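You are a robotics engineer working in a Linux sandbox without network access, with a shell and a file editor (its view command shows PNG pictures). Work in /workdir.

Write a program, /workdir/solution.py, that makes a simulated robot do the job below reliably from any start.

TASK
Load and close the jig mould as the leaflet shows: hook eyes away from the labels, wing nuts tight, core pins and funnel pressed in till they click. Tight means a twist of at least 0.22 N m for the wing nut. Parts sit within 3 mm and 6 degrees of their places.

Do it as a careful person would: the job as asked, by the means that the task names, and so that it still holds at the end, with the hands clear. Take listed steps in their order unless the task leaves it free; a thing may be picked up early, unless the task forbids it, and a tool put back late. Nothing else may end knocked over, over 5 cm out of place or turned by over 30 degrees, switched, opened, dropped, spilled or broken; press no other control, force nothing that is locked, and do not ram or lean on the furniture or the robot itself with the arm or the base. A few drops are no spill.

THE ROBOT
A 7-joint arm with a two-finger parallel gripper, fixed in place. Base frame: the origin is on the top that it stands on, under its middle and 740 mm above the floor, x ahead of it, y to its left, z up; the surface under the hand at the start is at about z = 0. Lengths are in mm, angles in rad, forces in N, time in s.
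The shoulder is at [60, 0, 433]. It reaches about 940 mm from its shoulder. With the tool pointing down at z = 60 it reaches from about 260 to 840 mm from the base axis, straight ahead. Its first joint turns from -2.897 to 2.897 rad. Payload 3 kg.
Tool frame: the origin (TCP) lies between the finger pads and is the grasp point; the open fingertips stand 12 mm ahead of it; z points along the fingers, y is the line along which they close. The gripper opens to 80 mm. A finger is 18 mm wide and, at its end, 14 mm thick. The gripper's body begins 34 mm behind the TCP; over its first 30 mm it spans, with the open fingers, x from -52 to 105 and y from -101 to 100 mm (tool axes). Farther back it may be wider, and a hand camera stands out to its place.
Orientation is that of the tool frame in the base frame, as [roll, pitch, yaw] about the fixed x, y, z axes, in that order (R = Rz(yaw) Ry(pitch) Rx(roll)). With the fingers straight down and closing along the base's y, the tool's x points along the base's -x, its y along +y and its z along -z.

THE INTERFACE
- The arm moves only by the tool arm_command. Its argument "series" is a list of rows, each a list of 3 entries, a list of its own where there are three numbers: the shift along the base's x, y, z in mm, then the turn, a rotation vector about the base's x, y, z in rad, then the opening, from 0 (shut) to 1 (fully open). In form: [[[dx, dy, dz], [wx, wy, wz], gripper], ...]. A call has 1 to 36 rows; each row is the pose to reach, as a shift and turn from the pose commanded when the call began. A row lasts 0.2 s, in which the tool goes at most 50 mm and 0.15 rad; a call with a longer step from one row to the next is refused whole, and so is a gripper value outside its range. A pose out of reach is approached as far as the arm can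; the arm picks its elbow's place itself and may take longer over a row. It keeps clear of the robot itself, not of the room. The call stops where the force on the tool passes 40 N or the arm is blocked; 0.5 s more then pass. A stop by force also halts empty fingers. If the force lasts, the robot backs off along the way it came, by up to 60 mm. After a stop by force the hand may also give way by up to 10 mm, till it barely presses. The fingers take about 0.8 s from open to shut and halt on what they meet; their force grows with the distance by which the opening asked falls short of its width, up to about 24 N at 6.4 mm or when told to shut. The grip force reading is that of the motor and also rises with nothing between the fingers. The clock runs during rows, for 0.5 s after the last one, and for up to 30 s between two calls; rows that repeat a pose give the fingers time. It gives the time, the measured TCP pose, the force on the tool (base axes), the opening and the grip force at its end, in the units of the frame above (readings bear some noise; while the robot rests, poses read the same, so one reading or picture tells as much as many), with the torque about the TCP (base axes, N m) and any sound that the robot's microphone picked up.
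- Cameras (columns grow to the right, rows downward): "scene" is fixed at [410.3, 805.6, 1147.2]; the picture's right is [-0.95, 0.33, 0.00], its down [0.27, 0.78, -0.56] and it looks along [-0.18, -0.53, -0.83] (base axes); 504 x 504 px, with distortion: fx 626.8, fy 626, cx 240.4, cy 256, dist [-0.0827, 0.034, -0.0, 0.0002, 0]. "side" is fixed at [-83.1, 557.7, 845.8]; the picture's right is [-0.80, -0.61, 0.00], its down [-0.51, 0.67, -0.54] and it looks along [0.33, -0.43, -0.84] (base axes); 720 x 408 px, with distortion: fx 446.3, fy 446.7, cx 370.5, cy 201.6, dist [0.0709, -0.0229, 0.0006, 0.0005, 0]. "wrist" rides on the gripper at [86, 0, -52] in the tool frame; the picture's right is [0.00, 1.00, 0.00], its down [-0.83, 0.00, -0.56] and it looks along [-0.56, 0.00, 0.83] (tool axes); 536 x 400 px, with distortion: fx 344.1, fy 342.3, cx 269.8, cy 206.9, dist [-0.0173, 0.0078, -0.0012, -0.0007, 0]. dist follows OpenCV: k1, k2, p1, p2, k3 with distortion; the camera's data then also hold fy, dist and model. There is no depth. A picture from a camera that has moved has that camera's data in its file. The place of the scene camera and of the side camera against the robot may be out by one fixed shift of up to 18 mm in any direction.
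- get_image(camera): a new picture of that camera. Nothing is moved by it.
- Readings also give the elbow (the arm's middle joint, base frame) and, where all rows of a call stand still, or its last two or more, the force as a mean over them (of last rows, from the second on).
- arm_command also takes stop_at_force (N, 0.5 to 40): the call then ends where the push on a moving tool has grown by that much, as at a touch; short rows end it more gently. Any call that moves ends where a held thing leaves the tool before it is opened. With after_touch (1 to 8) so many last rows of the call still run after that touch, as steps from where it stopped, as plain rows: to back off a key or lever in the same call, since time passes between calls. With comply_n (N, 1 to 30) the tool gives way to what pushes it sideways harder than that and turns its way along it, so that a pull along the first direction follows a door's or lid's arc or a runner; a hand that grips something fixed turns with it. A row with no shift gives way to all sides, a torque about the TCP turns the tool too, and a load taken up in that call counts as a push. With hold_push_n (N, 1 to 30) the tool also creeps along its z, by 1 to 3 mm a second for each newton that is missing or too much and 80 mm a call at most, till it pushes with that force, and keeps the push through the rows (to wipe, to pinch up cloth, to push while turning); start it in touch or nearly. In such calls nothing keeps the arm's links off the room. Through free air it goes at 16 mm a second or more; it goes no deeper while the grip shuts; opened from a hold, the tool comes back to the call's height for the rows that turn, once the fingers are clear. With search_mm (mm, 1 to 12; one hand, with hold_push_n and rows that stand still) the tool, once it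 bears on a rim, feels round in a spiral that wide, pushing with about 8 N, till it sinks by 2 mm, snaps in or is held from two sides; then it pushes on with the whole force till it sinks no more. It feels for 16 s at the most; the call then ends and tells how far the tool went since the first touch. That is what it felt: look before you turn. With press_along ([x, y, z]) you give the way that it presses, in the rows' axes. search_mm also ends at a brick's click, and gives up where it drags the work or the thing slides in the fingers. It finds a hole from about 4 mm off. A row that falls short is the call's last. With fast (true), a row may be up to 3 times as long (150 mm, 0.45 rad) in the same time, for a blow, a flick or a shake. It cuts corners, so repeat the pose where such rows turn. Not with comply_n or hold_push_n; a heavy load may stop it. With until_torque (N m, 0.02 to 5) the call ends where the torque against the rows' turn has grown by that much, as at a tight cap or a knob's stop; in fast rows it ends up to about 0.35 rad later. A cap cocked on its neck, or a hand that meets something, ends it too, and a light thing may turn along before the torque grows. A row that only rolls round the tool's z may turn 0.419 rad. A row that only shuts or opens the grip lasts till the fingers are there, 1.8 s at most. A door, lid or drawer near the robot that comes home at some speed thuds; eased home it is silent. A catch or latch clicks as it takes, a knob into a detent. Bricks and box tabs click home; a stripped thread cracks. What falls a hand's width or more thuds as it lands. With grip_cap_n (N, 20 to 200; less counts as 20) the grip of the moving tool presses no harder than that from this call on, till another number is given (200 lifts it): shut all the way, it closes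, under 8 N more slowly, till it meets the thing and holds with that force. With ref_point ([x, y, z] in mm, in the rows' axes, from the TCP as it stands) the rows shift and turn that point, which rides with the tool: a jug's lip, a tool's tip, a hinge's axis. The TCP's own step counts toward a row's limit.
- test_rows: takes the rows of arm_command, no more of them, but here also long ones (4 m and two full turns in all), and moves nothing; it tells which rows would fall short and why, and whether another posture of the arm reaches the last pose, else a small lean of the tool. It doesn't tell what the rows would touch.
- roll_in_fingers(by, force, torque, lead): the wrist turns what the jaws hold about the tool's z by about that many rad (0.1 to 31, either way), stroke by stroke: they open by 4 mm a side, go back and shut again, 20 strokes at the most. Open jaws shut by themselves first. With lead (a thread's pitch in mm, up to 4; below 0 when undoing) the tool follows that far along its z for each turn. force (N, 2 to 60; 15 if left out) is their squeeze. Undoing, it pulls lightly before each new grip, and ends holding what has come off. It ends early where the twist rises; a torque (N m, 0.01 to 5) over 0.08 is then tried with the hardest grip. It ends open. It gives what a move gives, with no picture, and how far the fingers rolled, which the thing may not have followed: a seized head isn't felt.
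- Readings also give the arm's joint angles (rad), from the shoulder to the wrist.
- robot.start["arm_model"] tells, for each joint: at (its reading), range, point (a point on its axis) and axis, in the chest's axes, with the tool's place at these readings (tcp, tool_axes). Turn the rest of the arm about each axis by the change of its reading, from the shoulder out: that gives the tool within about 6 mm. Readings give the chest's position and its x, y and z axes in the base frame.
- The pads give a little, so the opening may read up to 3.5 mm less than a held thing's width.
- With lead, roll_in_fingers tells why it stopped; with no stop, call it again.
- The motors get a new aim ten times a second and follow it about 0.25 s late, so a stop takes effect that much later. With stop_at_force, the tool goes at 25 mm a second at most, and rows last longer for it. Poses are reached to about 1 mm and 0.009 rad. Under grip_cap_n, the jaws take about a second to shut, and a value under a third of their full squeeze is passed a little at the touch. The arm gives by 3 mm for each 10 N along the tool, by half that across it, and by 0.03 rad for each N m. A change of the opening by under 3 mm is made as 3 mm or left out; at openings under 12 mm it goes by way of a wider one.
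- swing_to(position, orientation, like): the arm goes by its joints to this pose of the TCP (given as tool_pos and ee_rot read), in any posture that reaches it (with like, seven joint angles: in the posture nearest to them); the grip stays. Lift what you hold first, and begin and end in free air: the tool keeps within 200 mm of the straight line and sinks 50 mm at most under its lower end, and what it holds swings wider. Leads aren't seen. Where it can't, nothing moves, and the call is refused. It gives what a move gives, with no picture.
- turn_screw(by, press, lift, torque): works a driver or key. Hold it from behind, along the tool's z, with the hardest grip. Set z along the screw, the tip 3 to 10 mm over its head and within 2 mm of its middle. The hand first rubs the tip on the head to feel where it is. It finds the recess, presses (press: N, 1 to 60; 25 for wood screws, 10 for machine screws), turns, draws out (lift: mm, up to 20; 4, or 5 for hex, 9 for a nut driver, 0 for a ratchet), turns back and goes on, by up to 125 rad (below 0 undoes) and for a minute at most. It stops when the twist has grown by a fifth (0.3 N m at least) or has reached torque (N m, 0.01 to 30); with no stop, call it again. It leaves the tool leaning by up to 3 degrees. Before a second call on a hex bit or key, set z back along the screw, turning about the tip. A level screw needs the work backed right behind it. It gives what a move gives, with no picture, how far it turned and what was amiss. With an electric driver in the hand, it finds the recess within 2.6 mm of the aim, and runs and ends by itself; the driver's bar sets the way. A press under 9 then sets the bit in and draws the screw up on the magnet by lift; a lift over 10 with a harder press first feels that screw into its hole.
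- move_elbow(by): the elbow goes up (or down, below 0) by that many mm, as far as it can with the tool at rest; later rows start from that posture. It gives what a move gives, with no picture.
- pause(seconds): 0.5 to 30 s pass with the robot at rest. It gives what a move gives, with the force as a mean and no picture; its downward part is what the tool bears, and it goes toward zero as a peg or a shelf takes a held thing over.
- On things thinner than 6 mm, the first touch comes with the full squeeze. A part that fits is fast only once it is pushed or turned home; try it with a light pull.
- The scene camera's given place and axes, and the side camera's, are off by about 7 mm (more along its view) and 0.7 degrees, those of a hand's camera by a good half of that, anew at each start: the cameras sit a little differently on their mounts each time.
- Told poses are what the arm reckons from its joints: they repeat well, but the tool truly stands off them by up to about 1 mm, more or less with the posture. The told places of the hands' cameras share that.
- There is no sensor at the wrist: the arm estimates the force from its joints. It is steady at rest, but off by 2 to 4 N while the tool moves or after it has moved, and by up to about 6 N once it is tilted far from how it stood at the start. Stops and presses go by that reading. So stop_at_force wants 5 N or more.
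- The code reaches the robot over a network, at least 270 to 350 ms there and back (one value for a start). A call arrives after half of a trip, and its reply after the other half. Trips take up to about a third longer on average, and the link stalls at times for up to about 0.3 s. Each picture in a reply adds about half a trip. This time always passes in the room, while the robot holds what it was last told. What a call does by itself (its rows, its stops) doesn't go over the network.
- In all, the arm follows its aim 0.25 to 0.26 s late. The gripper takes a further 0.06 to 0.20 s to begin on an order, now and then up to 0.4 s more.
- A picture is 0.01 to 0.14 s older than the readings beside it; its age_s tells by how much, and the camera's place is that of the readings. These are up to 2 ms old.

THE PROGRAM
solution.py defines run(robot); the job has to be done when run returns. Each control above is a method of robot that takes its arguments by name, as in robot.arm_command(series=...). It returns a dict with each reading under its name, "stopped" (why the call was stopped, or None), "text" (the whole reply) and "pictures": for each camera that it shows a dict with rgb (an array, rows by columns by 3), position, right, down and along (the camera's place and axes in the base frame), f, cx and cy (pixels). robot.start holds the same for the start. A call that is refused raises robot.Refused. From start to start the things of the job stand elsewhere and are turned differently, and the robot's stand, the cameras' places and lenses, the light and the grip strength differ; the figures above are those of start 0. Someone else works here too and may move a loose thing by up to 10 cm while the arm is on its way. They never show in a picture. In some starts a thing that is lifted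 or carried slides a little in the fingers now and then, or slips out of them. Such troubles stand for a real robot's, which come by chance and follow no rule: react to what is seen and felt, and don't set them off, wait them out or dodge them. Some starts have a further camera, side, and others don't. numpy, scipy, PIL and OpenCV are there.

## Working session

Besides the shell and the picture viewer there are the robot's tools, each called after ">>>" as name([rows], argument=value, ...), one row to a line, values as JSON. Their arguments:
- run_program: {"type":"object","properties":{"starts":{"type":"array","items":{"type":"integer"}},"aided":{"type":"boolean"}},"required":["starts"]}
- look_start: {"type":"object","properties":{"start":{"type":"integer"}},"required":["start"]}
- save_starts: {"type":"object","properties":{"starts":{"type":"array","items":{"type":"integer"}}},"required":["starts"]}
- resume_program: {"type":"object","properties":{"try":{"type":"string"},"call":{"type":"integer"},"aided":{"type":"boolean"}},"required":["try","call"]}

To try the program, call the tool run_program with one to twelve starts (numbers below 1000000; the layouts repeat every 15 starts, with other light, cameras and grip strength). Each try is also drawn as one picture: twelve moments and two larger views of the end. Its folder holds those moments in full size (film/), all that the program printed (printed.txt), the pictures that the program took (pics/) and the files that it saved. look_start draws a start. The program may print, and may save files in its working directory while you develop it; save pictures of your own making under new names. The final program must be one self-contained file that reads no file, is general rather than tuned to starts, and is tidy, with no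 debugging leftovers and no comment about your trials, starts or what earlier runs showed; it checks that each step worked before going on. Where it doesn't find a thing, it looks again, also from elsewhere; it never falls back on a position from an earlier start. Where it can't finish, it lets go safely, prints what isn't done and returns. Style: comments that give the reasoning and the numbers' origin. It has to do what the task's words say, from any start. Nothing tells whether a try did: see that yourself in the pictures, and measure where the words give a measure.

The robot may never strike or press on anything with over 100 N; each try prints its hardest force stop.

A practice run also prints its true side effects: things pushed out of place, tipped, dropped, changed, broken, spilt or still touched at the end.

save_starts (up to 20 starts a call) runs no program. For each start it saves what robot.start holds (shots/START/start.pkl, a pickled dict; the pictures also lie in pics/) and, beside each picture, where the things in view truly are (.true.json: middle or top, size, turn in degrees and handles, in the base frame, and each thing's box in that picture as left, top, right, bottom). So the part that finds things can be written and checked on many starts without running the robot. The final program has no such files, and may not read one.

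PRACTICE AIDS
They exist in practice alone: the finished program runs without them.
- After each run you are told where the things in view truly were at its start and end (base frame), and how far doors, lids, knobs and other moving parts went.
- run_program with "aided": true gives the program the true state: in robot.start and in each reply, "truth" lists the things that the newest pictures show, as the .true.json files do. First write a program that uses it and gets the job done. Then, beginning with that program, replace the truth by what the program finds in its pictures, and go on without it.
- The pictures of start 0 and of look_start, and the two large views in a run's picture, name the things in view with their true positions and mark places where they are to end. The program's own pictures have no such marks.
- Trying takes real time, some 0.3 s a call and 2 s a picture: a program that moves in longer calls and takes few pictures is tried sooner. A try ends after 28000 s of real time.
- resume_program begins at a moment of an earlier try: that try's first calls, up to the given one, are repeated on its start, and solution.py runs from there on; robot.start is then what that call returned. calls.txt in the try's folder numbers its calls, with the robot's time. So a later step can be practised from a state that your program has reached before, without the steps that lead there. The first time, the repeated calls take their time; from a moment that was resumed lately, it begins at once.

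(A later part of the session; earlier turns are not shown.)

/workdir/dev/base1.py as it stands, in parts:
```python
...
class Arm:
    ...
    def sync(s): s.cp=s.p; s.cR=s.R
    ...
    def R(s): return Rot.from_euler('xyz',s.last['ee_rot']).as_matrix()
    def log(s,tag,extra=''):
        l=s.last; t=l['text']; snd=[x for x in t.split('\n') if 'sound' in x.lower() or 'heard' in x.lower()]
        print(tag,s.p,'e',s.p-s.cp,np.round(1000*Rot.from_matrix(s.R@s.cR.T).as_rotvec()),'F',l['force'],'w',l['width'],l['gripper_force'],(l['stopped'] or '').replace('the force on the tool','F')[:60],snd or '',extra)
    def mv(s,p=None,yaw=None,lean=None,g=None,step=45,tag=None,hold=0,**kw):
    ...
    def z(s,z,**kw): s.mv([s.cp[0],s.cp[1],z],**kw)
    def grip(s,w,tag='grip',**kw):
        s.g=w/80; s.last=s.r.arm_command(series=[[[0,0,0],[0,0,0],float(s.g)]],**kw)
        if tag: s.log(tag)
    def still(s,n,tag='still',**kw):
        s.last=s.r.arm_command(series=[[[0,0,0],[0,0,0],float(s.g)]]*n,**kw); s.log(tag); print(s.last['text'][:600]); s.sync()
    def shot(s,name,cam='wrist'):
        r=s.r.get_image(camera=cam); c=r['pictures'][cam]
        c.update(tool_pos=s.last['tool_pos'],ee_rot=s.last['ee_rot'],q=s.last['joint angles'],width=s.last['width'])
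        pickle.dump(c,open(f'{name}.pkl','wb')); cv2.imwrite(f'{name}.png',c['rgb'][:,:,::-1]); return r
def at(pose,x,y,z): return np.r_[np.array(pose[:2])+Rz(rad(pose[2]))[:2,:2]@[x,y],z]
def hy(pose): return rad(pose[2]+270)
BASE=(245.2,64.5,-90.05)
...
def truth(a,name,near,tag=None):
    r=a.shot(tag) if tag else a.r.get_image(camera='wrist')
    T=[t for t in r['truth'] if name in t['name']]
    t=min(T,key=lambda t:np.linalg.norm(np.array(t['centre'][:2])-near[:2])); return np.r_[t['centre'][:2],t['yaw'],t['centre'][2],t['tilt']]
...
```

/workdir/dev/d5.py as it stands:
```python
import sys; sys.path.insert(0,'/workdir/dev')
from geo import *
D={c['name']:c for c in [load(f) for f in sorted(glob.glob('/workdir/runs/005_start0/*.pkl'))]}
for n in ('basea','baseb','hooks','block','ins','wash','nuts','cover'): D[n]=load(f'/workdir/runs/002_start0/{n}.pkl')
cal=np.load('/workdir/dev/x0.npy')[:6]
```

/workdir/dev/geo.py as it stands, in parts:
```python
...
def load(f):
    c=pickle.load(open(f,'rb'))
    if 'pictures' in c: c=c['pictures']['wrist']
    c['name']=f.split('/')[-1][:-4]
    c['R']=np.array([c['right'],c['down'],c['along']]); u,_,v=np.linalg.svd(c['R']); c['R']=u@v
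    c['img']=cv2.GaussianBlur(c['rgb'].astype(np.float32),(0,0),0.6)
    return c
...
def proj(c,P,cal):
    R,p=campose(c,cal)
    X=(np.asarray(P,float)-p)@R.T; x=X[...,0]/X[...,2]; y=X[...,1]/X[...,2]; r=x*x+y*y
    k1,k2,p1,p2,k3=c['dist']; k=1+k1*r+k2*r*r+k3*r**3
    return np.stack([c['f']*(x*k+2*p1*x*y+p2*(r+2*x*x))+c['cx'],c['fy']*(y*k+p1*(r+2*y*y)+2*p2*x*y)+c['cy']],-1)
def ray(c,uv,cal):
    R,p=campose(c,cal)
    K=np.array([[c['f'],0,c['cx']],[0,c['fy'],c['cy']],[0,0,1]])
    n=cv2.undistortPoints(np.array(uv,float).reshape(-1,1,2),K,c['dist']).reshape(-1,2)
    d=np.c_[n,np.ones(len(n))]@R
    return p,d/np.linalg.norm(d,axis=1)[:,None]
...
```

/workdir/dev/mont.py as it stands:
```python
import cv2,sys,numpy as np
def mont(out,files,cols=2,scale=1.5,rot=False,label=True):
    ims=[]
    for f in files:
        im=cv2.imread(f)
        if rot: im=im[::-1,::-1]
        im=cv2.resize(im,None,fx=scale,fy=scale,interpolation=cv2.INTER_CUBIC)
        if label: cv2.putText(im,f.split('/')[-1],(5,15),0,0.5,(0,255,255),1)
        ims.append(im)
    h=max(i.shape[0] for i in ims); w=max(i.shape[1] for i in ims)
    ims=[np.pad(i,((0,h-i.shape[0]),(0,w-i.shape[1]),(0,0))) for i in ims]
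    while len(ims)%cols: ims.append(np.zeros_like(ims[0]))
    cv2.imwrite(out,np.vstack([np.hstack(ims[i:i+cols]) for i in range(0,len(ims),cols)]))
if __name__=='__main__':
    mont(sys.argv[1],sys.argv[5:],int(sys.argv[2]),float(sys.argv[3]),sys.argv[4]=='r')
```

View /workdir/view/m1.png

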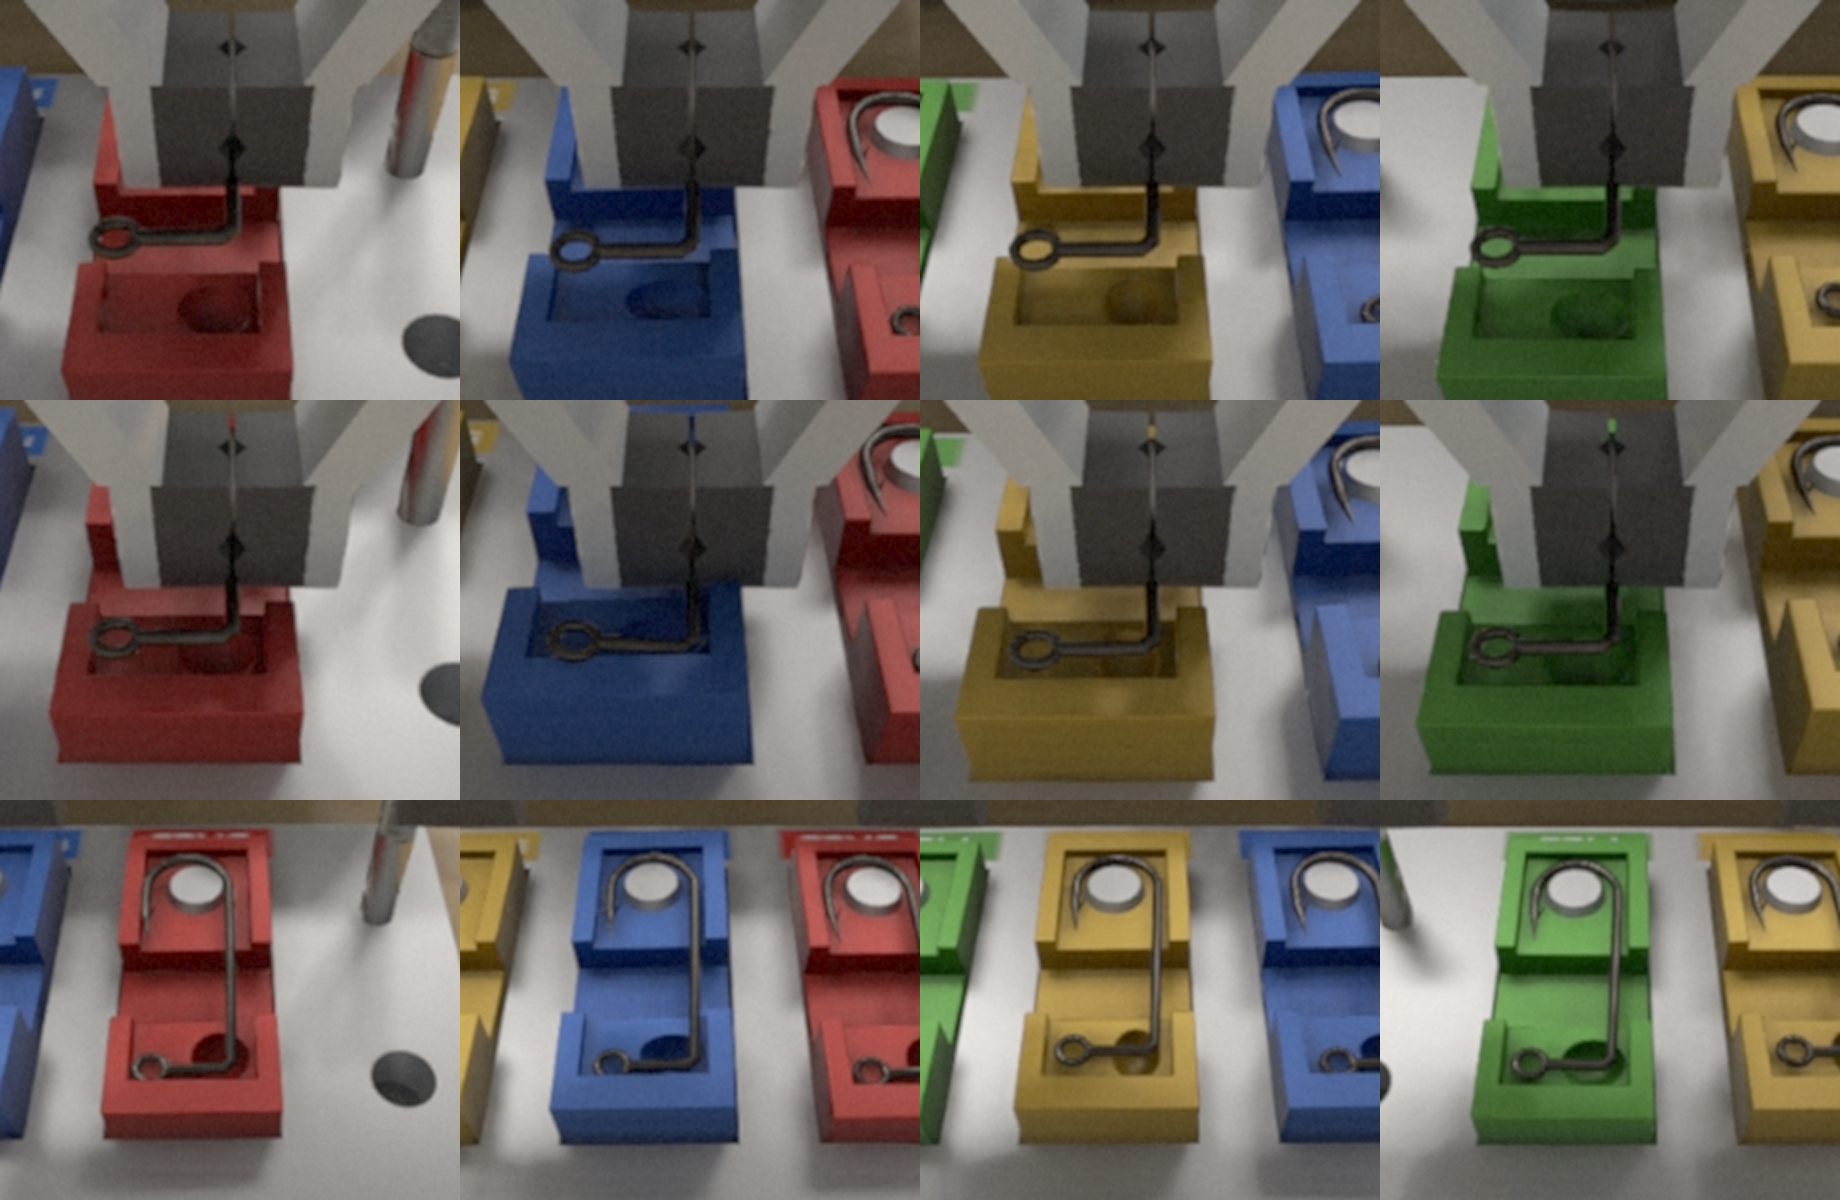

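```bash
cd /workdir; R=runs/005_start0; python3 dev/mont.py view/m1.png 3 1.15 n $R/cv0.png $R/cv1.png $R/cv2.png $R/cv3.png $R/b32.png start0/pics/000_side.png
```

```text
(no output)
```

View /workdir/view/m1.png

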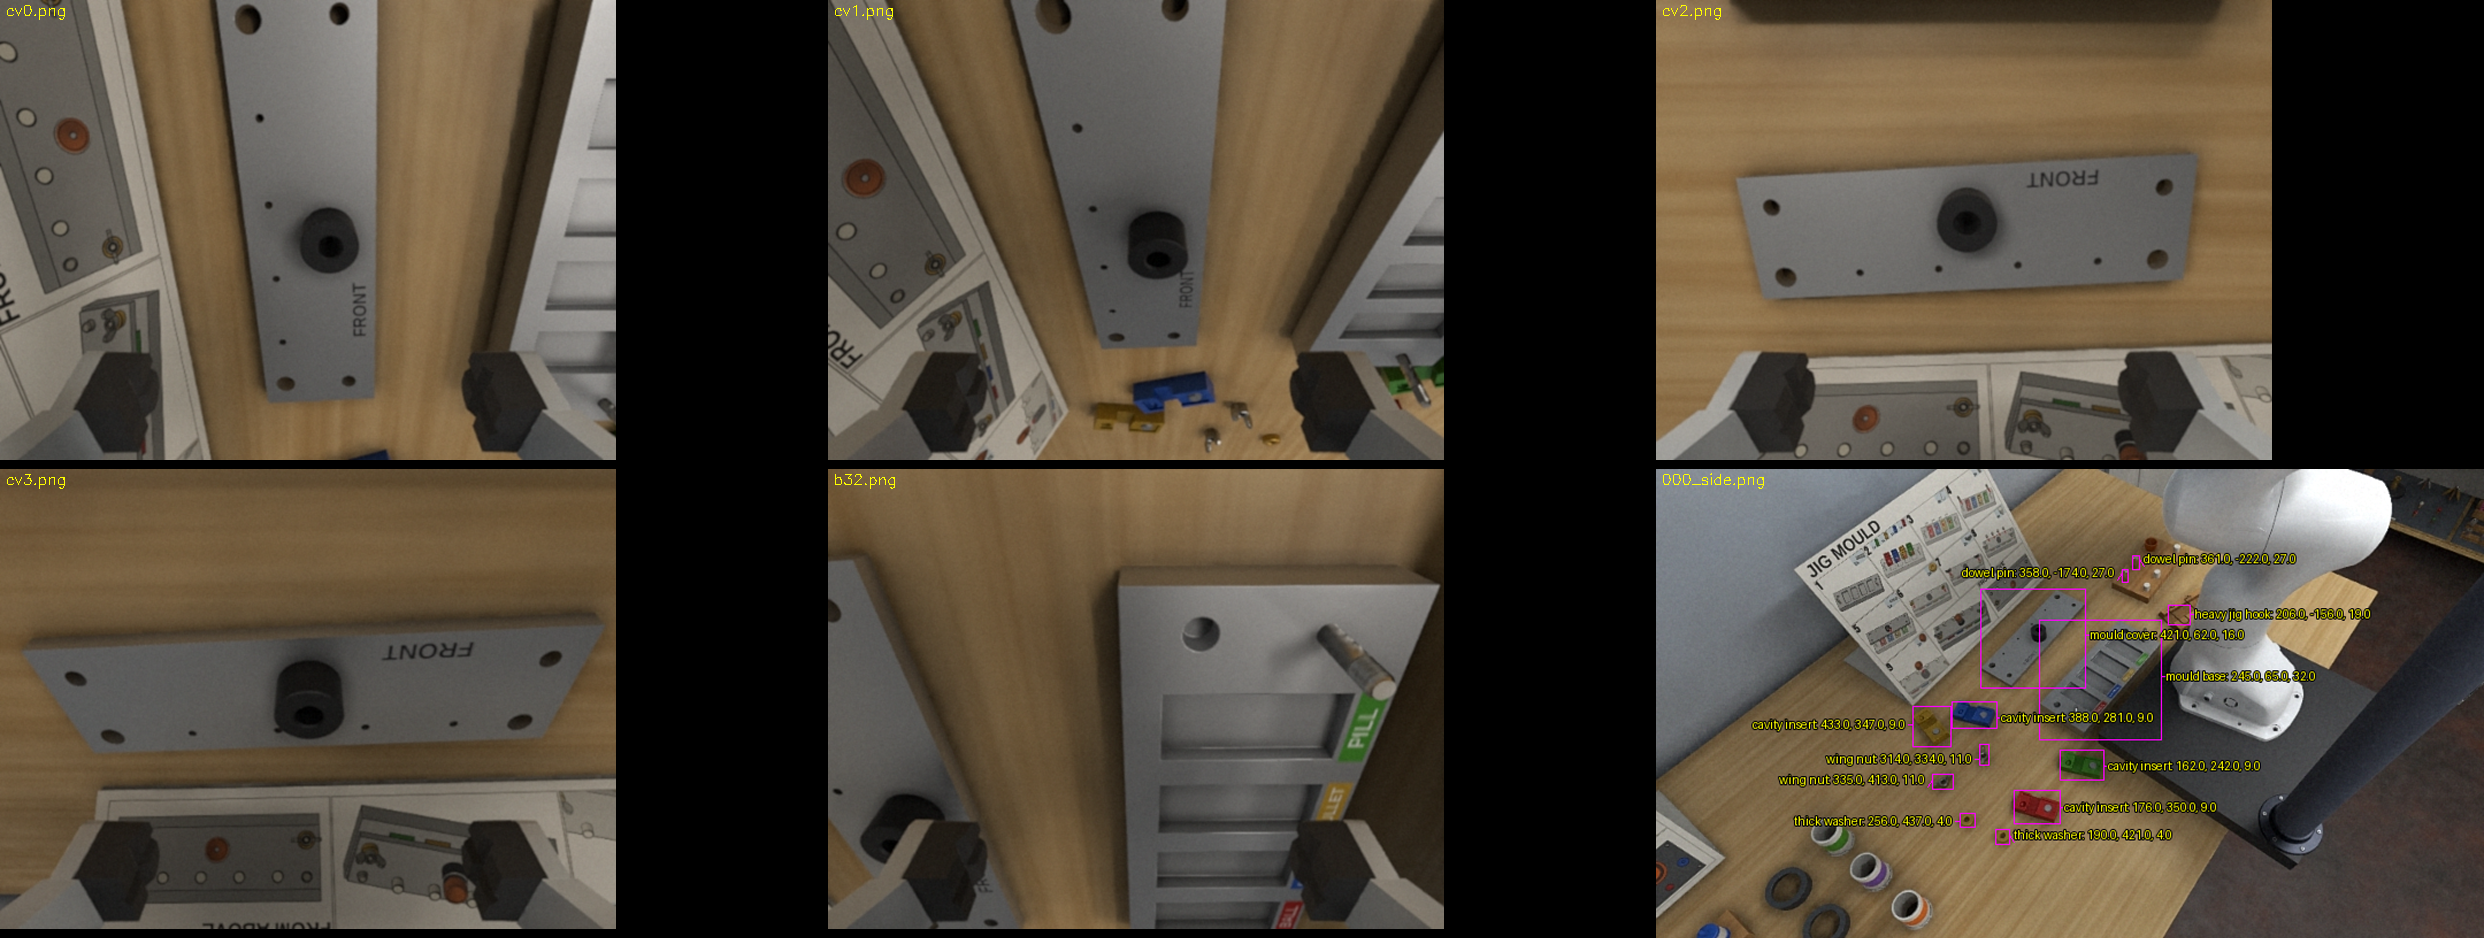

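```bash
cd /workdir; cat > dev/leaf.py <<'E'
import sys; sys.path.insert(0,'/workdir/dev')
from d5 import *
from scipy.optimize import minimize
V=[D[n] for n in ('cv0','cv1','cv2','cv3')]
def tex(c,x,U,W):
    x0,yaw,tilt=x; u=np.array([np.cos(yaw),np.sin(yaw),0]); n=np.array([-u[1],u[0],0]); v=n*np.sin(tilt)+[0,0,np.cos(tilt)]
    P=np.array([x0,65,0])+U[...,None]*u+W[...,None]*v
    uv=proj(c,P,cal).astype(np.float32); g=cv2.remap(cv2.GaussianBlur(c['img'].mean(2),(0,0),1.5),uv[...,0],uv[...,1],cv2.INTER_LINEAR)
    ok=(uv[...,0]>0)&(uv[...,0]<535)&(uv[...,1]>0)&(uv[...,1]<399)&~((uv[...,1]>298)&((uv[...,0]<145)|(uv[...,0]>395)))
    return g,ok
U,W=np.meshgrid(np.arange(-150,150,1.5),np.arange(8,120,1.5))
def cost(x):
    T=[tex(c,x,U,W) for c in V]; s=0
    for i in range(4):
        for j in range(i):
            m=T[i][1]&T[j][1]
            if m.sum()>300: s-=np.corrcoef(T[i][0][m],T[j][0][m])[0,1]
    return s
best=min(((cost([x,np.radians(y),np.radians(t)]),x,y,t) for x in range(484,505,4) for y in (-92,-89,-86) for t in range(10,50,5)))
print(best)
s=minimize(lambda z:cost([z[0],*np.radians(z[1:])]),best[1:],method='Nelder-Mead'); print(s.x,s.fun)
x=[s.x[0],*np.radians(s.x[1:])]
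import json
c=pickle.load(open('/workdir/shots/0/start.pkl','rb'))['pictures']['side']; c['R']=np.array([c['right'],c['down'],c['along']]); c['dist']=np.array(c['dist'])
u=np.array([np.cos(x[1]),np.sin(x[1]),0]); n=np.array([-u[1],u[0],0]); v=n*np.sin(x[2])+[0,0,np.cos(x[2])]; N=np.cross(u,v); o=np.array([x[0],65,0])
for uv in [((1794-1656)/1.15,(568-469)/1.15),((1914-1656)/1.15,(706-469)/1.15),((2080-1656)/1.15,(575-469)/1.15)]:
    p,d=ray(c,[uv],np.zeros(6)); X=p+d[0]*((o-p)@N)/(d[0]@N); print(X,(X-o)@u,(X-o)@v)
E
python3 dev/leaf.py
```

```text
(np.float64(-5.5511508224860595), 504, -89, 30)
[505.59 -87.76  29.34] -5.616309403576871
[647.52 339.28 271.44] -268.5203959490462 311.3653831150864
[496.93 331.21   3.14] -266.3426690794465 3.5968410098490073
[ 490.33 -186.42  -44.62] 250.635520703635 -51.1881250212326
```

```bash
cd /workdir; python3 - <<'E'
s=open('dev/base1.py').read()
s=s.replace("s.log(tag); print(s.last['text'][:600]); s.sync()","s.log(tag,extra(s.last)); s.sync(); s.cp=s.p-[0,0,0.3*max(0,s.last['force'][2])]")
s+='''
def extra(l):
    known=('time_s','tool_pos','ee_rot','force','width','gripper_force','joint angles','elbow','joints allow','chest','stops so far')
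    return [x for x in l['text'].split('\\n') if x and not x.startswith(known)]
'''
open('dev/base1.py','w').write(s)
E
cat dev/base1.py > solution.py; cat >> solution.py <<'E'
DW=[(357.94,-174.2,-90),(361.75,-222.09,-90)]
CV=(420.96,61.42,-86.83)
def run(robot):
    a=Arm(robot); a.z(110)
    for k in (1,):
        P=DW[k]; s=(1,-1)[k]
        a.mv([300,-120,110],g=30/80); a.mv(at(P,0,0,90),hy(P)); a.z(55); a.z(44,step=5,tag='ddown'); a.grip(0); a.shot(f'd{k}b'); a.z(75,step=8,tag='dup'); a.z(115); a.shot(f'd{k}c')
        a.mv(at(BASE,s*113,24,115),hy(BASE)); a.z(75); a.z(68,tag='over'); a.shot(f'd{k}d')
        a.z(40,step=2,stop_at_force=8,tag='din'); a.shot(f'd{k}e')
        a.still(15,hold_push_n=22); a.shot(f'd{k}f')
        a.grip(20,tag=None); a.z(110); print(truth(a,'dowel',a.p,f'd{k}g'))
    a.mv(at(CV,0,-10,110),hy(CV),g=56/80); a.shot('c0'); a.z(50); a.z(25,step=4,stop_at_force=8,tag='cdown'); a.grip(0); a.shot('c1'); a.z(40,step=5,tag='lift'); a.z(110,step=25,tag='lift',hold=3); a.shot('c2'); print(extra(a.last))
    a.mv(at(BASE,0,-10,110),hy(BASE),step=25); a.z(96,step=5,tag='cover over'); a.shot('c3'); print(truth(a,'cover',a.p))
    a.z(55,step=2,stop_at_force=8,tag='cin'); a.shot('c4'); print(truth(a,'cover',a.p))
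E
```

```text
(no output)
```

>>> resume_program(try="runs/012_start0", call=198, aided=true)

```text
start 0: the program ran to its end; ended at 309 s after 37 calls; force stops 0; side effects: jm cover is still touched; picture: runs/013_start0/film.png
truly, at the start (base frame, mm): mould base middle [245.0, 65.0, 32.0], turned -90.0 degrees; cavity insert middle [176.0, 350.0, 9.0], turned -70.0 degrees; heavy jig hook middle [206.0, -156.0, 19.0], turned -107.0 degrees; cavity insert middle [388.0, 281.0, 9.0], turned -69.0 degrees; heavy jig hook middle [192.0, -202.0, 19.0], turned -107.0 degrees; cavity insert middle [433.0, 347.0, 9.0], turned -102.0 degrees; heavy jig hook middle [178.0, -248.0, 19.0], turned -107.0 degrees; cavity insert middle [162.0, 242.0, 9.0], turned -67.0 degrees; heavy jig hook middle [165.0, -294.0, 19.0], turned -107.0 degrees; dowel pin middle [358.0, -174.0, 27.0], turned -85.0 degrees; dowel pin middle [361.0, -222.0, 27.0], turned -85.0 degrees; mould cover middle [421.0, 62.0, 16.0], turned -87.0 degrees; thick washer middle [190.0, 421.0, 4.0], turned -96.0 degrees; thick washer middle [256.0, 437.0, 4.0], turned -118.0 degrees; wing nut middle [314.0, 334.0, 11.0], turned -49.0 degrees; wing nut middle [335.0, 413.0, 11.0], turned -106.0 degrees
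truly, at the end (base frame, mm): mould base middle [245.0, 65.0, 32.0], turned -90.0 degrees; cavity insert middle [245.0, 137.0, 27.0], turned -90.0 degrees; heavy jig hook middle [245.0, 135.0, 36.0], turned -90.0 degrees; cavity insert middle [245.0, 89.0, 28.0], turned -90.0 degrees; cavity insert middle [245.0, 41.0, 28.0], turned -90.0 degrees; cavity insert middle [245.0, -7.0, 27.0], turned -91.0 degrees; mould cover middle [245.0, 64.0, 67.0], turned -90.0 degrees; thick washer middle [190.0, 421.0, 4.0], turned -96.0 degrees; thick washer middle [256.0, 437.0, 4.0], turned -118.0 degrees; wing nut middle [314.0, 334.0, 11.0], turned -49.0 degrees; wing nut middle [335.0, 413.0, 11.0], turned -106.0 degrees; core pin middle [303.0, -179.0, 21.0], turned -86.0 degrees; core pin middle [307.0, -227.0, 21.0], turned -86.0 degrees; core pin middle [310.0, -275.0, 21.0], turned -86.0 degrees; core pin middle [314.0, -322.0, 21.0], turned -86.0 degrees; pouring funnel middle [367.0, -294.0, 23.0], turned -85.0 degrees
ddown [ 361.6 -222.7   44.3] e [-0.15 -0.61  0.3 ] [ 2. -2.  3.] F [-0.9, -1.2, 2.0] w 30.0 0.0   
grip [ 361.6 -222.8   44.3] e [-0.15 -0.71  0.3 ] [ 2. -2.  3.] F [-0.5, -0.6, 1.5] w 11.0 24.8   
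dup [ 361.  -222.7   74.8] e [-0.75 -0.61 -0.2 ] [ 2. -2.  3.] F [-1.2, -0.5, -1.4] w 11.0 23.7   
over [268.9 176.8  67.9] e [-0.4  -0.68 -0.1 ] [ 4. -4.  2.] F [0.2, -0.1, 0.8] w 11.0 23.7   
din [268.8 177.5  62.5] e [-0.5   0.02 22.5 ] [ 2. -4.  4.] F [0.0, 0.3, 1.1] w 11.0 24.0 stopped in row 6: F changed by as much as was asked; the com  
still [269.1 177.9  50.7] e [  0.3   0.4 -11.8] [3. 0. 0.] F [1.5, 1.0, 16.6] w 11.0 24.0   ['mean force: [1.01, 1.5, 16.11]', 'torque: [-0.01, -0.19, -0.17]']
[269. 178. -81.  36.   0.]
cdown [410.9  60.2  24.8] e [-0.08 -0.67 -0.2 ] [-4.  2. -2.] F [0.9, -0.9, -1.0] w 56.2 0.0   
grip [410.8  60.4  24.9] e [-0.18 -0.47 -0.1 ] [-4.  2. -2.] F [1.3, -0.2, -0.8] w 31.9 24.5   
lift [410.3  59.4  40.2] e [-0.68 -1.47  0.2 ] [-4.  3. -2.] F [-0.3, -1.6, -4.7] w 31.9 24.1   
lift [410.9  59.8 110.6] e [-0.08 -1.07  0.6 ] [-4.  3. -2.] F [-1.4, -1.4, -5.9] w 31.9 24.0   
['mean force: [-1.39, -1.34, -5.54]', 'torque: [0.18, -0.03, -0.15]']
cover over [235.4  63.6  96.3] e [ 0.2  -0.91  0.3 ] [-4.  2.  1.] F [-1.6, 1.2, -4.6] w 31.9 23.7   
[245.  64. -90.  87.   0.]
cin [235.3  64.4  75.5] e [ 0.1  -0.11 20.5 ] [-2.  3.  1.] F [-1.0, 1.4, -4.5] w 31.9 23.8 stopped in row 13: F changed by as much as was asked; the co  
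[245.  64. -90.  67.   1.]
```

```bash
cd /workdir; cat dev/base1.py > solution.py; cat >> solution.py <<'E'
WS=[(189.74,420.63,-90),(256,437,-90)]
NT=[(313.8,333.83,-49),(334.7,412.72,-106)]
def run(robot):
    a=Arm(robot)
    a.still(15,hold_push_n=8); a.still(15,hold_push_n=20); print(truth(a,'cover',a.p,'c5'))
    a.grip(50,tag=None); a.z(110); a.sync(); a.mv([280,0,110],g=1); a.shot('coverA'); a.mv([280,130,110]); a.shot('coverB')
    for s in (-1,1):
        a.mv(at(BASE,s*113,24,110),g=0); a.z(72); a.z(55,step=2,stop_at_force=6,tag='dowel top'); a.still(15,hold_push_n=30); a.z(110); a.sync()
    for k in range(2):
        P=WS[k]; s=(-1,1)[k]
        a.mv([280,280,110],g=40/80); a.mv(at(P,0,0,70),hy(P)); a.shot(f'w{k}a'); a.z(30); a.z(14.5,step=4,tag='wdown'); a.grip(0); a.z(110); a.shot(f'w{k}c')
        a.mv([280,280,110]); a.mv([300,180,110]); a.mv([300,at(BASE,s*113,-20,0)[1],110]); a.mv(at(BASE,s*113,-20,110),hy(BASE)); a.z(90); a.z(82,tag='over'); a.shot(f'w{k}d')
        a.z(55,step=2,stop_at_force=6,tag='win'); a.shot(f'w{k}e')
        a.grip(34,tag=None); a.z(110); print(truth(a,'washer',a.p,f'w{k}g')); a.mv([300,a.cp[1],110]); a.mv([300,180,110])
    P=NT[1]
    a.mv([280,280,110],g=40/80); a.mv(at(P,0,0,70),hy(P)-pi/2+pi*0); a.shot('n0a'); a.z(36); a.z(14.5,step=4,tag='ndown'); a.grip(0); a.z(110); a.shot('n0c')
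    a.mv([280,280,110],hy(BASE)); a.mv(at(BASE,-113,-20,110)); a.z(90); a.z(82,tag='over'); a.shot('n0d')
    a.z(55,step=2,stop_at_force=6,tag='nin'); a.shot('n0e'); print(a.last['text'])
E
```

```text
(no output)
```

>>> resume_program(try="runs/013_start0", call=235, aided=true)

```text
start 0: the program ran to its end; ended at 427 s after 78 calls; force stops 0; side effects: jm nut1 is still touched; picture: runs/014_start0/film.png
truly, at the start (base frame, mm): mould base middle [245.0, 65.0, 32.0], turned -90.0 degrees; cavity insert middle [176.0, 350.0, 9.0], turned -70.0 degrees; heavy jig hook middle [206.0, -156.0, 19.0], turned -107.0 degrees; cavity insert middle [388.0, 281.0, 9.0], turned -69.0 degrees; heavy jig hook middle [192.0, -202.0, 19.0], turned -107.0 degrees; cavity insert middle [433.0, 347.0, 9.0], turned -102.0 degrees; heavy jig hook middle [178.0, -248.0, 19.0], turned -107.0 degrees; cavity insert middle [162.0, 242.0, 9.0], turned -67.0 degrees; heavy jig hook middle [165.0, -294.0, 19.0], turned -107.0 degrees; dowel pin middle [358.0, -174.0, 27.0], turned -85.0 degrees; dowel pin middle [361.0, -222.0, 27.0], turned -85.0 degrees; mould cover middle [421.0, 62.0, 16.0], turned -87.0 degrees; thick washer middle [190.0, 421.0, 4.0], turned -96.0 degrees; thick washer middle [256.0, 437.0, 4.0], turned -118.0 degrees; wing nut middle [314.0, 334.0, 11.0], turned -49.0 degrees; wing nut middle [335.0, 413.0, 11.0], turned -106.0 degrees
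truly, at the end (base frame, mm): mould base middle [245.0, 64.0, 32.0], turned -90.0 degrees; cavity insert middle [245.0, 136.0, 27.0], turned -89.0 degrees; heavy jig hook middle [242.0, 136.0, 35.0], turned -91.0 degrees; cavity insert middle [245.0, 88.0, 28.0], turned -90.0 degrees; heavy jig hook middle [244.0, 89.0, 37.0], turned -90.0 degrees; cavity insert middle [245.0, 40.0, 28.0], turned -90.0 degrees; heavy jig hook middle [241.0, 40.0, 36.0], turned -91.0 degrees; cavity insert middle [245.0, -8.0, 27.0], turned -91.0 degrees; heavy jig hook middle [243.0, -8.0, 35.0], turned -92.0 degrees; dowel pin middle [269.0, -49.0, 34.0], turned -84.0 degrees; dowel pin middle [268.0, 177.0, 34.0], turned -81.0 degrees; mould cover middle [244.0, 64.0, 54.0], turned -90.0 degrees; thick washer middle [137.0, 450.0, 4.0], turned -96.0 degrees; thick washer middle [225.0, -49.0, 50.0], turned -113.0 degrees; wing nut middle [314.0, 334.0, 11.0], turned -49.0 degrees; wing nut middle [225.0, 177.0, 72.0], turned 27.0 degrees
 in row 4: F changed by as much as was asked; the com  
still [268.9 177.5  66. ] e [-0.2  0.6 -1.9] [ 1. -1.  0.] F [-0.6, -4.1, 31.4] w 0.0 18.5   ['mean force: [-0.72, -3.58, 28.07]', 'torque: [-0.08, 0.01, 0.0]']
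dowel top [269.2 -48.3  66.1] e [ 0.1   0.22 11.1 ] [-2. -0.  2.] F [-0.8, 0.0, 2.1] w 0.0 17.9 stopped in row 6: F changed by as much as was asked; the com  
still [269.3 -48.3  65.9] e [ 0.1  0.  -0.2] [2. 0. 2.] F [-0.2, 1.3, 29.8] w 0.0 18.3   ['mean force: [-0.37, 1.12, 28.25]', 'torque: [0.22, 0.06, -0.1]']
wdown [189.8 421.2  15. ] e [0.06 0.57 0.5 ] [ 2. -2.  0.] F [-1.4, -0.8, 0.9] w 39.9 0.0   
grip [189.8 421.2  15. ] e [0.06 0.57 0.5 ] [ 2. -2.  0.] F [-1.5, -0.9, 1.3] w 0.0 18.7   
over [225.7 177.8  82.1] e [0.4  0.28 0.1 ] [ 2. -2.  1.] F [-0.7, -0.9, 1.0] w 0.0 18.4   
win [225.4 178.2  75.7] e [ 0.1   0.68 20.7 ] [ 2. -4.  1.] F [-0.8, -1.6, 1.8] w 0.0 18.7 stopped in row 6: F changed by as much as was asked; the com  
[ 256.  437. -118.    4.    0.]
wdown [256.4 436.3  14.1] e [ 0.4 -0.7 -0.4] [-2.  2. -5.] F [-1.3, -0.7, 1.3] w 39.9 0.1   
grip [256.5 436.3  14.2] e [ 0.5 -0.7 -0.3] [-2.  0. -5.] F [-1.2, -0.7, 1.4] w 19.8 24.2   
over [225.  -48.7  81.4] e [-0.1  -0.22 -0.6 ] [-2.  2. -2.] F [-0.5, 0.8, -0.3] w 19.8 23.7   
win [225.3 -48.3  60. ] e [0.2  0.18 5.  ] [-2.  0. -1.] F [-0.5, -0.7, 1.9] w 19.8 24.0 stopped in row 14: F changed by as much as was asked; the co  
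[ 225.  -48. -114.   50.    1.]
ndown [334.6 411.9  15.1] e [-0.1  -0.82  0.6 ] [-1.  2. -2.] F [-0.5, -0.8, 1.0] w 39.5 0.1   
grip [334.6 411.8  15.2] e [-0.1  -0.92  0.7 ] [-1.  2. -2.] F [-0.2, -0.9, 1.2] w 15.2 24.0   
over [225.6 177.   81.9] e [ 0.3  -0.52 -0.1 ] [ 1.  5. -5.] F [-1.1, 1.1, 0.5] w 15.2 23.8   
nin [225.6 177.3  77.2] e [ 0.3  -0.22 22.2 ] [-1.  5. -2.] F [-0.9, 0.6, 2.2] w 14.4 24.2 stopped in row 4: F changed by as much as was asked; the com  
time_s: 426.2
tool_pos: [225.6, 177.3, 77.2]
ee_rot: [3.141, 0.005, -0.003]
force: [-0.9, 0.6, 2.2]
torque: [0.1, -0.21, 0.05]
width: 14.4
gripper_force: 24.2
joint angles: [-0.145, 0.565, 0.518, 2.779, -2.032, 0.298, -0.784]
elbow: [293.1, 7.1, 662.1]
joints allow a turn about the tool's z of: [3.491, -4.014]
chest position: [-0.2, 0.1, 433.0]
chest axes: [[1.0, 0.0, 0.0], [0.0, 1.0, 0.0], [0.0, 0.0, 1.0]]
stops so far: 2, the hardest at 455 N
stopped in row 4: the force on the tool changed by as much as was asked; the commanded pose now lies on the row's line, as far along as the tool got
```

```bash
cd /workdir; head -5 runs/014_start0/printed.txt; tail -1 runs/014_start0/calls.txt; cat dev/base1.py > solution.py; cat >> solution.py <<'E'
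def tq(a): return a.last.get('torque')
def run(robot):
    a=Arm(robot); a.z(110); a.sync()
    a.mv(at(BASE,113,-20,110),pi); a.z(90); a.z(84); 
    for s in (1,-1):
        print(s,[robot.test_rows(series=[[[0,0,dz],[0,0,0],0],[[0,0,dz],[0,0,s*t],0]])['text'][:12] for dz in (0,-16) for t in (0.8,1.0,1.3,1.6,3.1)])
    a.mv(yaw=pi+pi/4,tag='over'); a.z(55,step=2,stop_at_force=6,tag='nin'); 
    for k in range(6):
        p=a.p
        rows=[[[0,0,0],[0,0,-pi/2*j/6],0.] for j in range(1,7)]
        a.last=robot.arm_command(series=rows,hold_push_n=5); a.sync(); a.yaw-=pi/2; print('stroke',a.p,a.last['force'],a.last['width'],extra(a.last),a.last['time_s'])
        print(truth(a,'nut',a.p,f's{k}'))
        z=a.p[2]; a.grip(50,tag=None); a.mv(at(BASE,113,-20,z+0.5),pi+pi/4); a.grip(0)
E
```

```text
still [235.   64.4  75.1] e [-0.3  0.2 -0.6] [2. 0. 2.] F [0.5, 6.4, 3.8] w 31.9 24.1   ['mean force: [0.37, 5.24, 2.43]', 'torque: [-0.48, -0.26, -0.3]']
still [235.   64.4  75.1] e [0.   0.   1.14] [-0.  2. -2.] F [1.4, 4.2, 14.2] w 31.9 24.0   ['mean force: [1.38, 4.29, 14.07]', 'torque: [-0.1, -0.17, -0.28]']
[245.  64. -90.  66.   1.]
dowel top [269.1 176.9  67.9] e [-0.2  -0.58 12.9 ] [ 4. -2. -4.] F [0.0, -0.5, 1.8] w 0.0 18.2 stopped in row 4: F changed by as much as was asked; the com  
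still [268.9 177.5  66. ] e [-0.2  0.6 -1.9] [ 1. -1.  0.] F [-0.6, -4.1, 31.4] w 0.0 18.5   ['mean force: [-0.72, -3.58, 28.07]', 'torque: [-0.08, 0.01, 0.0]']
313 426.6 s get_image
```

>>> resume_program(try="runs/014_start0", call=313, aided=true)

```text
start 0: the program crashed; ended at 446 s after 30 calls; force stops 0; side effects: none; picture: runs/015_start0/film.png
truly, at the start (base frame, mm): mould base middle [245.0, 65.0, 32.0], turned -90.0 degrees; cavity insert middle [176.0, 350.0, 9.0], turned -70.0 degrees; heavy jig hook middle [206.0, -156.0, 19.0], turned -107.0 degrees; cavity insert middle [388.0, 281.0, 9.0], turned -69.0 degrees; heavy jig hook middle [192.0, -202.0, 19.0], turned -107.0 degrees; cavity insert middle [433.0, 347.0, 9.0], turned -102.0 degrees; heavy jig hook middle [178.0, -248.0, 19.0], turned -107.0 degrees; cavity insert middle [162.0, 242.0, 9.0], turned -67.0 degrees; heavy jig hook middle [165.0, -294.0, 19.0], turned -107.0 degrees; dowel pin middle [358.0, -174.0, 27.0], turned -85.0 degrees; dowel pin middle [361.0, -222.0, 27.0], turned -85.0 degrees; mould cover middle [421.0, 62.0, 16.0], turned -87.0 degrees; thick washer middle [190.0, 421.0, 4.0], turned -96.0 degrees; thick washer middle [256.0, 437.0, 4.0], turned -118.0 degrees; wing nut middle [314.0, 334.0, 11.0], turned -49.0 degrees; wing nut middle [335.0, 413.0, 11.0], turned -106.0 degrees
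truly, at the end (base frame, mm): mould base middle [245.0, 65.0, 32.0], turned -90.0 degrees; cavity insert middle [246.0, 137.0, 27.0], turned -90.0 degrees; cavity insert middle [245.0, 88.0, 27.0], turned -90.0 degrees; cavity insert middle [245.0, 41.0, 28.0], turned -90.0 degrees; cavity insert middle [245.0, -7.0, 27.0], turned -91.0 degrees; dowel pin middle [269.0, -49.0, 34.0], turned -84.0 degrees; dowel pin middle [269.0, 178.0, 34.0], turned -81.0 degrees; mould cover middle [244.0, 65.0, 54.0], turned -90.0 degrees; thick washer middle [137.0, 450.0, 4.0], turned -96.0 degrees; thick washer middle [225.0, -48.0, 50.0], turned -113.0 degrees; wing nut middle [314.0, 334.0, 11.0], turned -49.0 degrees; wing nut middle [226.0, 178.0, 72.0], turned 1.0 degrees; core pin middle [303.0, -179.0, 21.0], turned -86.0 degrees; core pin middle [307.0, -227.0, 21.0], turned -86.0 degrees; core pin middle [310.0, -275.0, 21.0], turned -86.0 degrees; core pin middle [314.0, -322.0, 21.0], turned -86.0 degrees
mv [225.4 177.3 109.9] e [-0.1  0.2 -0.1] [-2. -3.  1.] F [0.2, -1.2, -0.3] w 0.0 18.9 stopped in row 1: the held thing left the tool; the commande  
1 ['would fall s', 'would fall s', 'would fall s', 'would fall s', 'would fall s', 'would fall s', 'would fall s', 'would fall s', 'would fall s', 'would fall s']
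-1 ['every row is', 'every row is', 'would fall s', 'would fall s', 'would fall s', 'every row is', 'would fall s', 'would fall s', 'would fall s', 'would fall s']
over [224.8 -48.8  83.8] e [-0.3  -0.32 -0.2 ] [   1.   -4. -299.] F [-0.8, 0.1, 0.2] w 0.0 19.1   
nin [225.1 -48.8  81.8] e [-0.   -0.32 26.8 ] [   0.   -3. -302.] F [0.2, -0.7, 0.1] w 0.0 18.7   
stroke [225.2 -49.1  76.2] [-0.8, 0.6, -1.0] 0.0 ['torque: [-0.04, 0.05, -0.08]'] 443.8
[226. 178.   1.  72.   0.]
Traceback (most recent call last):
  File "solution.py", line 70, in run
    z=a.p[2]; a.grip(50,tag=None); a.mv(at(BASE,113,-20,z+0.5),pi+pi/4); a.grip(0)
                                   ~~~~^^^^^^^^^^^^^^^^^^^^^^^^^^^^^^^^
  File "solution.py", line 29, in mv
    s.last=s.r.arm_command(series=rows+rows[-1:]*hold,**kw)
           ~~~~~~~~~~~~~~~^^^^^^^^^^^^^^^^^^^^^^^^^^^^^^^^^
Refused: row 1 steps farther than a row can; nothing moved
```

```bash
cd /workdir; cat dev/base1.py > solution.py; cat >> solution.py <<'E'
def run(robot):
    a=Arm(robot)
    Y0=pi+0.35; S=rad(60)
    a.mv(at(BASE,113,-20,110),pi); a.z(90); a.z(84); 
    a.mv(yaw=Y0,tag='over'); a.z(55,step=2,stop_at_force=6,tag='nin'); print(truth(a,'nut',a.p))
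    for k in range(9):
        rows=[[[0,0,0],[0,0,-S*j/4],0.] for j in range(1,5)]
        kw=dict(hold_push_n=5) if k<3 else dict(until_torque=0.3)
        a.last=robot.arm_command(series=rows,**kw); a.sync(); a.yaw-=S; print('stroke',a.p,a.last['force'],a.last['width'],extra(a.last),a.last['time_s'],truth(a,'nut',a.p,f's{k}'))
        z=a.p[2]; a.grip(50,tag=None); a.sync(); a.mv(at(BASE,113,-20,z),Y0); a.grip(0,tag=None); print(' regrip',a.last['width'],a.last['torque'],truth(a,'nut',a.p))
E
```

```text
(no output)
```

>>> resume_program(try="runs/014_start0", call=308, aided=true)

```text
start 0: the program crashed; ended at 480 s after 40 calls; force stops 0; side effects: none; picture: runs/016_start0/film.png
truly, at the start (base frame, mm): mould base middle [245.0, 65.0, 32.0], turned -90.0 degrees; cavity insert middle [176.0, 350.0, 9.0], turned -70.0 degrees; heavy jig hook middle [206.0, -156.0, 19.0], turned -107.0 degrees; cavity insert middle [388.0, 281.0, 9.0], turned -69.0 degrees; heavy jig hook middle [192.0, -202.0, 19.0], turned -107.0 degrees; cavity insert middle [433.0, 347.0, 9.0], turned -102.0 degrees; heavy jig hook middle [178.0, -248.0, 19.0], turned -107.0 degrees; cavity insert middle [162.0, 242.0, 9.0], turned -67.0 degrees; heavy jig hook middle [165.0, -294.0, 19.0], turned -107.0 degrees; dowel pin middle [358.0, -174.0, 27.0], turned -85.0 degrees; dowel pin middle [361.0, -222.0, 27.0], turned -85.0 degrees; mould cover middle [421.0, 62.0, 16.0], turned -87.0 degrees; thick washer middle [190.0, 421.0, 4.0], turned -96.0 degrees; thick washer middle [256.0, 437.0, 4.0], turned -118.0 degrees; wing nut middle [314.0, 334.0, 11.0], turned -49.0 degrees; wing nut middle [335.0, 413.0, 11.0], turned -106.0 degrees
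truly, at the end (base frame, mm): mould base middle [245.0, 65.0, 32.0], turned -90.0 degrees; cavity insert middle [245.0, 137.0, 27.0], turned -89.0 degrees; cavity insert middle [245.0, 88.0, 28.0], turned -90.0 degrees; cavity insert middle [245.0, 41.0, 28.0], turned -90.0 degrees; cavity insert middle [245.0, -7.0, 27.0], turned -90.0 degrees; dowel pin middle [269.0, -49.0, 34.0], turned -84.0 degrees; dowel pin middle [268.0, 178.0, 34.0], turned -81.0 degrees; mould cover middle [244.0, 64.0, 54.0], turned -90.0 degrees; thick washer middle [137.0, 450.0, 4.0], turned -96.0 degrees; thick washer middle [225.0, -49.0, 50.0], turned -113.0 degrees; wing nut middle [314.0, 334.0, 11.0], turned -49.0 degrees; wing nut middle [225.0, -48.0, 71.0], turned 63.0 degrees; core pin middle [303.0, -179.0, 21.0], turned -86.0 degrees; core pin middle [307.0, -227.0, 21.0], turned -86.0 degrees; core pin middle [310.0, -275.0, 21.0], turned -86.0 degrees; core pin middle [314.0, -322.0, 21.0], turned -86.0 degrees
 w 15.2 23.8 stopped in row 5: F changed by as much as was asked; the com  
[225. -48.  24.  72.   0.]
stroke [225.3 -48.2  76.7] [-1.1, -0.6, 3.7] 15.2 ['torque: [-0.02, 0.09, 0.07]'] 431.6 [225. -48. -34.  72.   0.]
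 regrip 14.8 [-0.12, -0.05, -0.03] [225. -48. -10.  72.   0.]
stroke [225.1 -47.8  76.6] [2.8, 3.6, 4.1] 14.4 ['torque: [0.28, 0.07, 0.14]'] 439.9 [225. -48. -63.  72.   0.]
 regrip 37.2 [0.16, 0.1, -0.18] [225. -48. -62.  72.   0.]
stroke [224.8 -47.7  75.1] [0.9, 4.6, 2.9] 36.9 ['torque: [0.05, 0.0, 0.11]'] 448.5 [ 225.  -48. -122.   71.    0.]
 regrip 14.8 [0.07, -0.1, 0.07] [ 225.  -48. -131.   71.    0.]
stroke [225.  -47.8  74.2] [1.6, 5.1, 3.3] 14.4 ['torque: [0.12, 0.35, -0.02]'] 457.2 [225. -48. 165.  71.   0.]
 regrip 14.4 [-0.01, -0.01, -0.24] [225. -48. 176.  71.   0.]
stroke [224.3 -47.4  73.6] [-0.4, 8.7, 0.5] 14.4 ['torque: [0.05, 0.13, -0.1]'] 466.2 [225. -48. 117.  71.   0.]
 regrip 36.9 [0.09, 0.11, 0.03] [225. -48. 121.  71.   0.]
stroke [224.5 -47.5  74.2] [-1.3, 11.9, 0.2] 36.9 ['torque: [-0.05, 0.01, 0.08]'] 475.0 [225. -48.  63.  71.   0.]
SHORT [226.7 -53.1  74.3] e [ 1.6  -4.62  0.1 ] [  1.  -7. -10.] F [0.1, -0.8, 0.7] w 49.8 0.2   
time_s: 479.8
tool_pos: [226.7, -53.1, 74.3]
ee_rot: [3.14, -0.007, 0.34]
force: [0.1, -0.8, 0.7]
torque: [-0.05, 0.04, -0.07]
width: 49.8
gripper_force: 0.2
joint angles: [-0.742, 0.496, 0.164, 2.801, -2.697, 0.169, -1.377]
elbow: [232.0, -139.9, 671.9]
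joints allow a turn about the tool's z of: [1.571, 0.0]
chest position: [-0.2, 0.1, 433.0]
chest axes: [[1.0, 0.0, 0.0], [0.0, 1.0, 0.0], [0.0, 0.0, 1.0]]
stops so far: 2, the hardest at 455 N
Traceback (most recent call last):
  File "solution.py", line 67, in run
    z=a.p[2]; a.grip(50,tag=None); a.sync(); a.mv(at(BASE,113,-20,z),Y0); a.grip(0,tag=None); print(' regrip',a.last['width'],a.last['torque'],truth(a,'nut',a.p))
                                             ~~~~^^^^^^^^^^^^^^^^^^^^^^^
  File "solution.py", line 32, in mv
    if not s.last['stopped'] and np.linalg.norm(s.p-s.cp)>4 and not kw: s.log('SHORT'); print(s.last['text']); raise RuntimeError('short')
                                                                                                               ^^^^^^^^^^^^^^^^^^^^^^^^^^^
RuntimeError: short
```

```bash
cd /workdir; tail -1 runs/016_start0/calls.txt; cat dev/base1.py > solution.py; cat >> solution.py <<'E'
def run(robot):
    a=Arm(robot)
    Y0=pi+0.35; S=rad(60); z=74.
    a.mv(at(BASE,113,-20,z),Y0,tag='start'); out=[]
    for k in range(45):
        a.grip(0,tag=None); t0=a.last['torque'][2]; w=a.last['width']
        a.mv(yaw=Y0-S,until_torque=0.25); out.append((w,t0,a.last['torque'][2]))
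        if a.last['stopped']:
            print(k,a.last['stopped'],extra(a.last),truth(a,'nut',a.p)); y=np.arctan2(-a.R[0,1],a.R[1,1])%(2*pi); print('turned',np.degrees(Y0-y)); a.yaw=y
            if k>15: break
        z=max(z-1.25/6,69.5); a.grip(50,tag=None); a.mv(at(BASE,113,-20,z),Y0)
        if k%6==5: print(k,out,truth(a,'nut',a.p),a.last['time_s']); out=[]
    print(out)
E
```

```text
348 479.8 s arm_command
```

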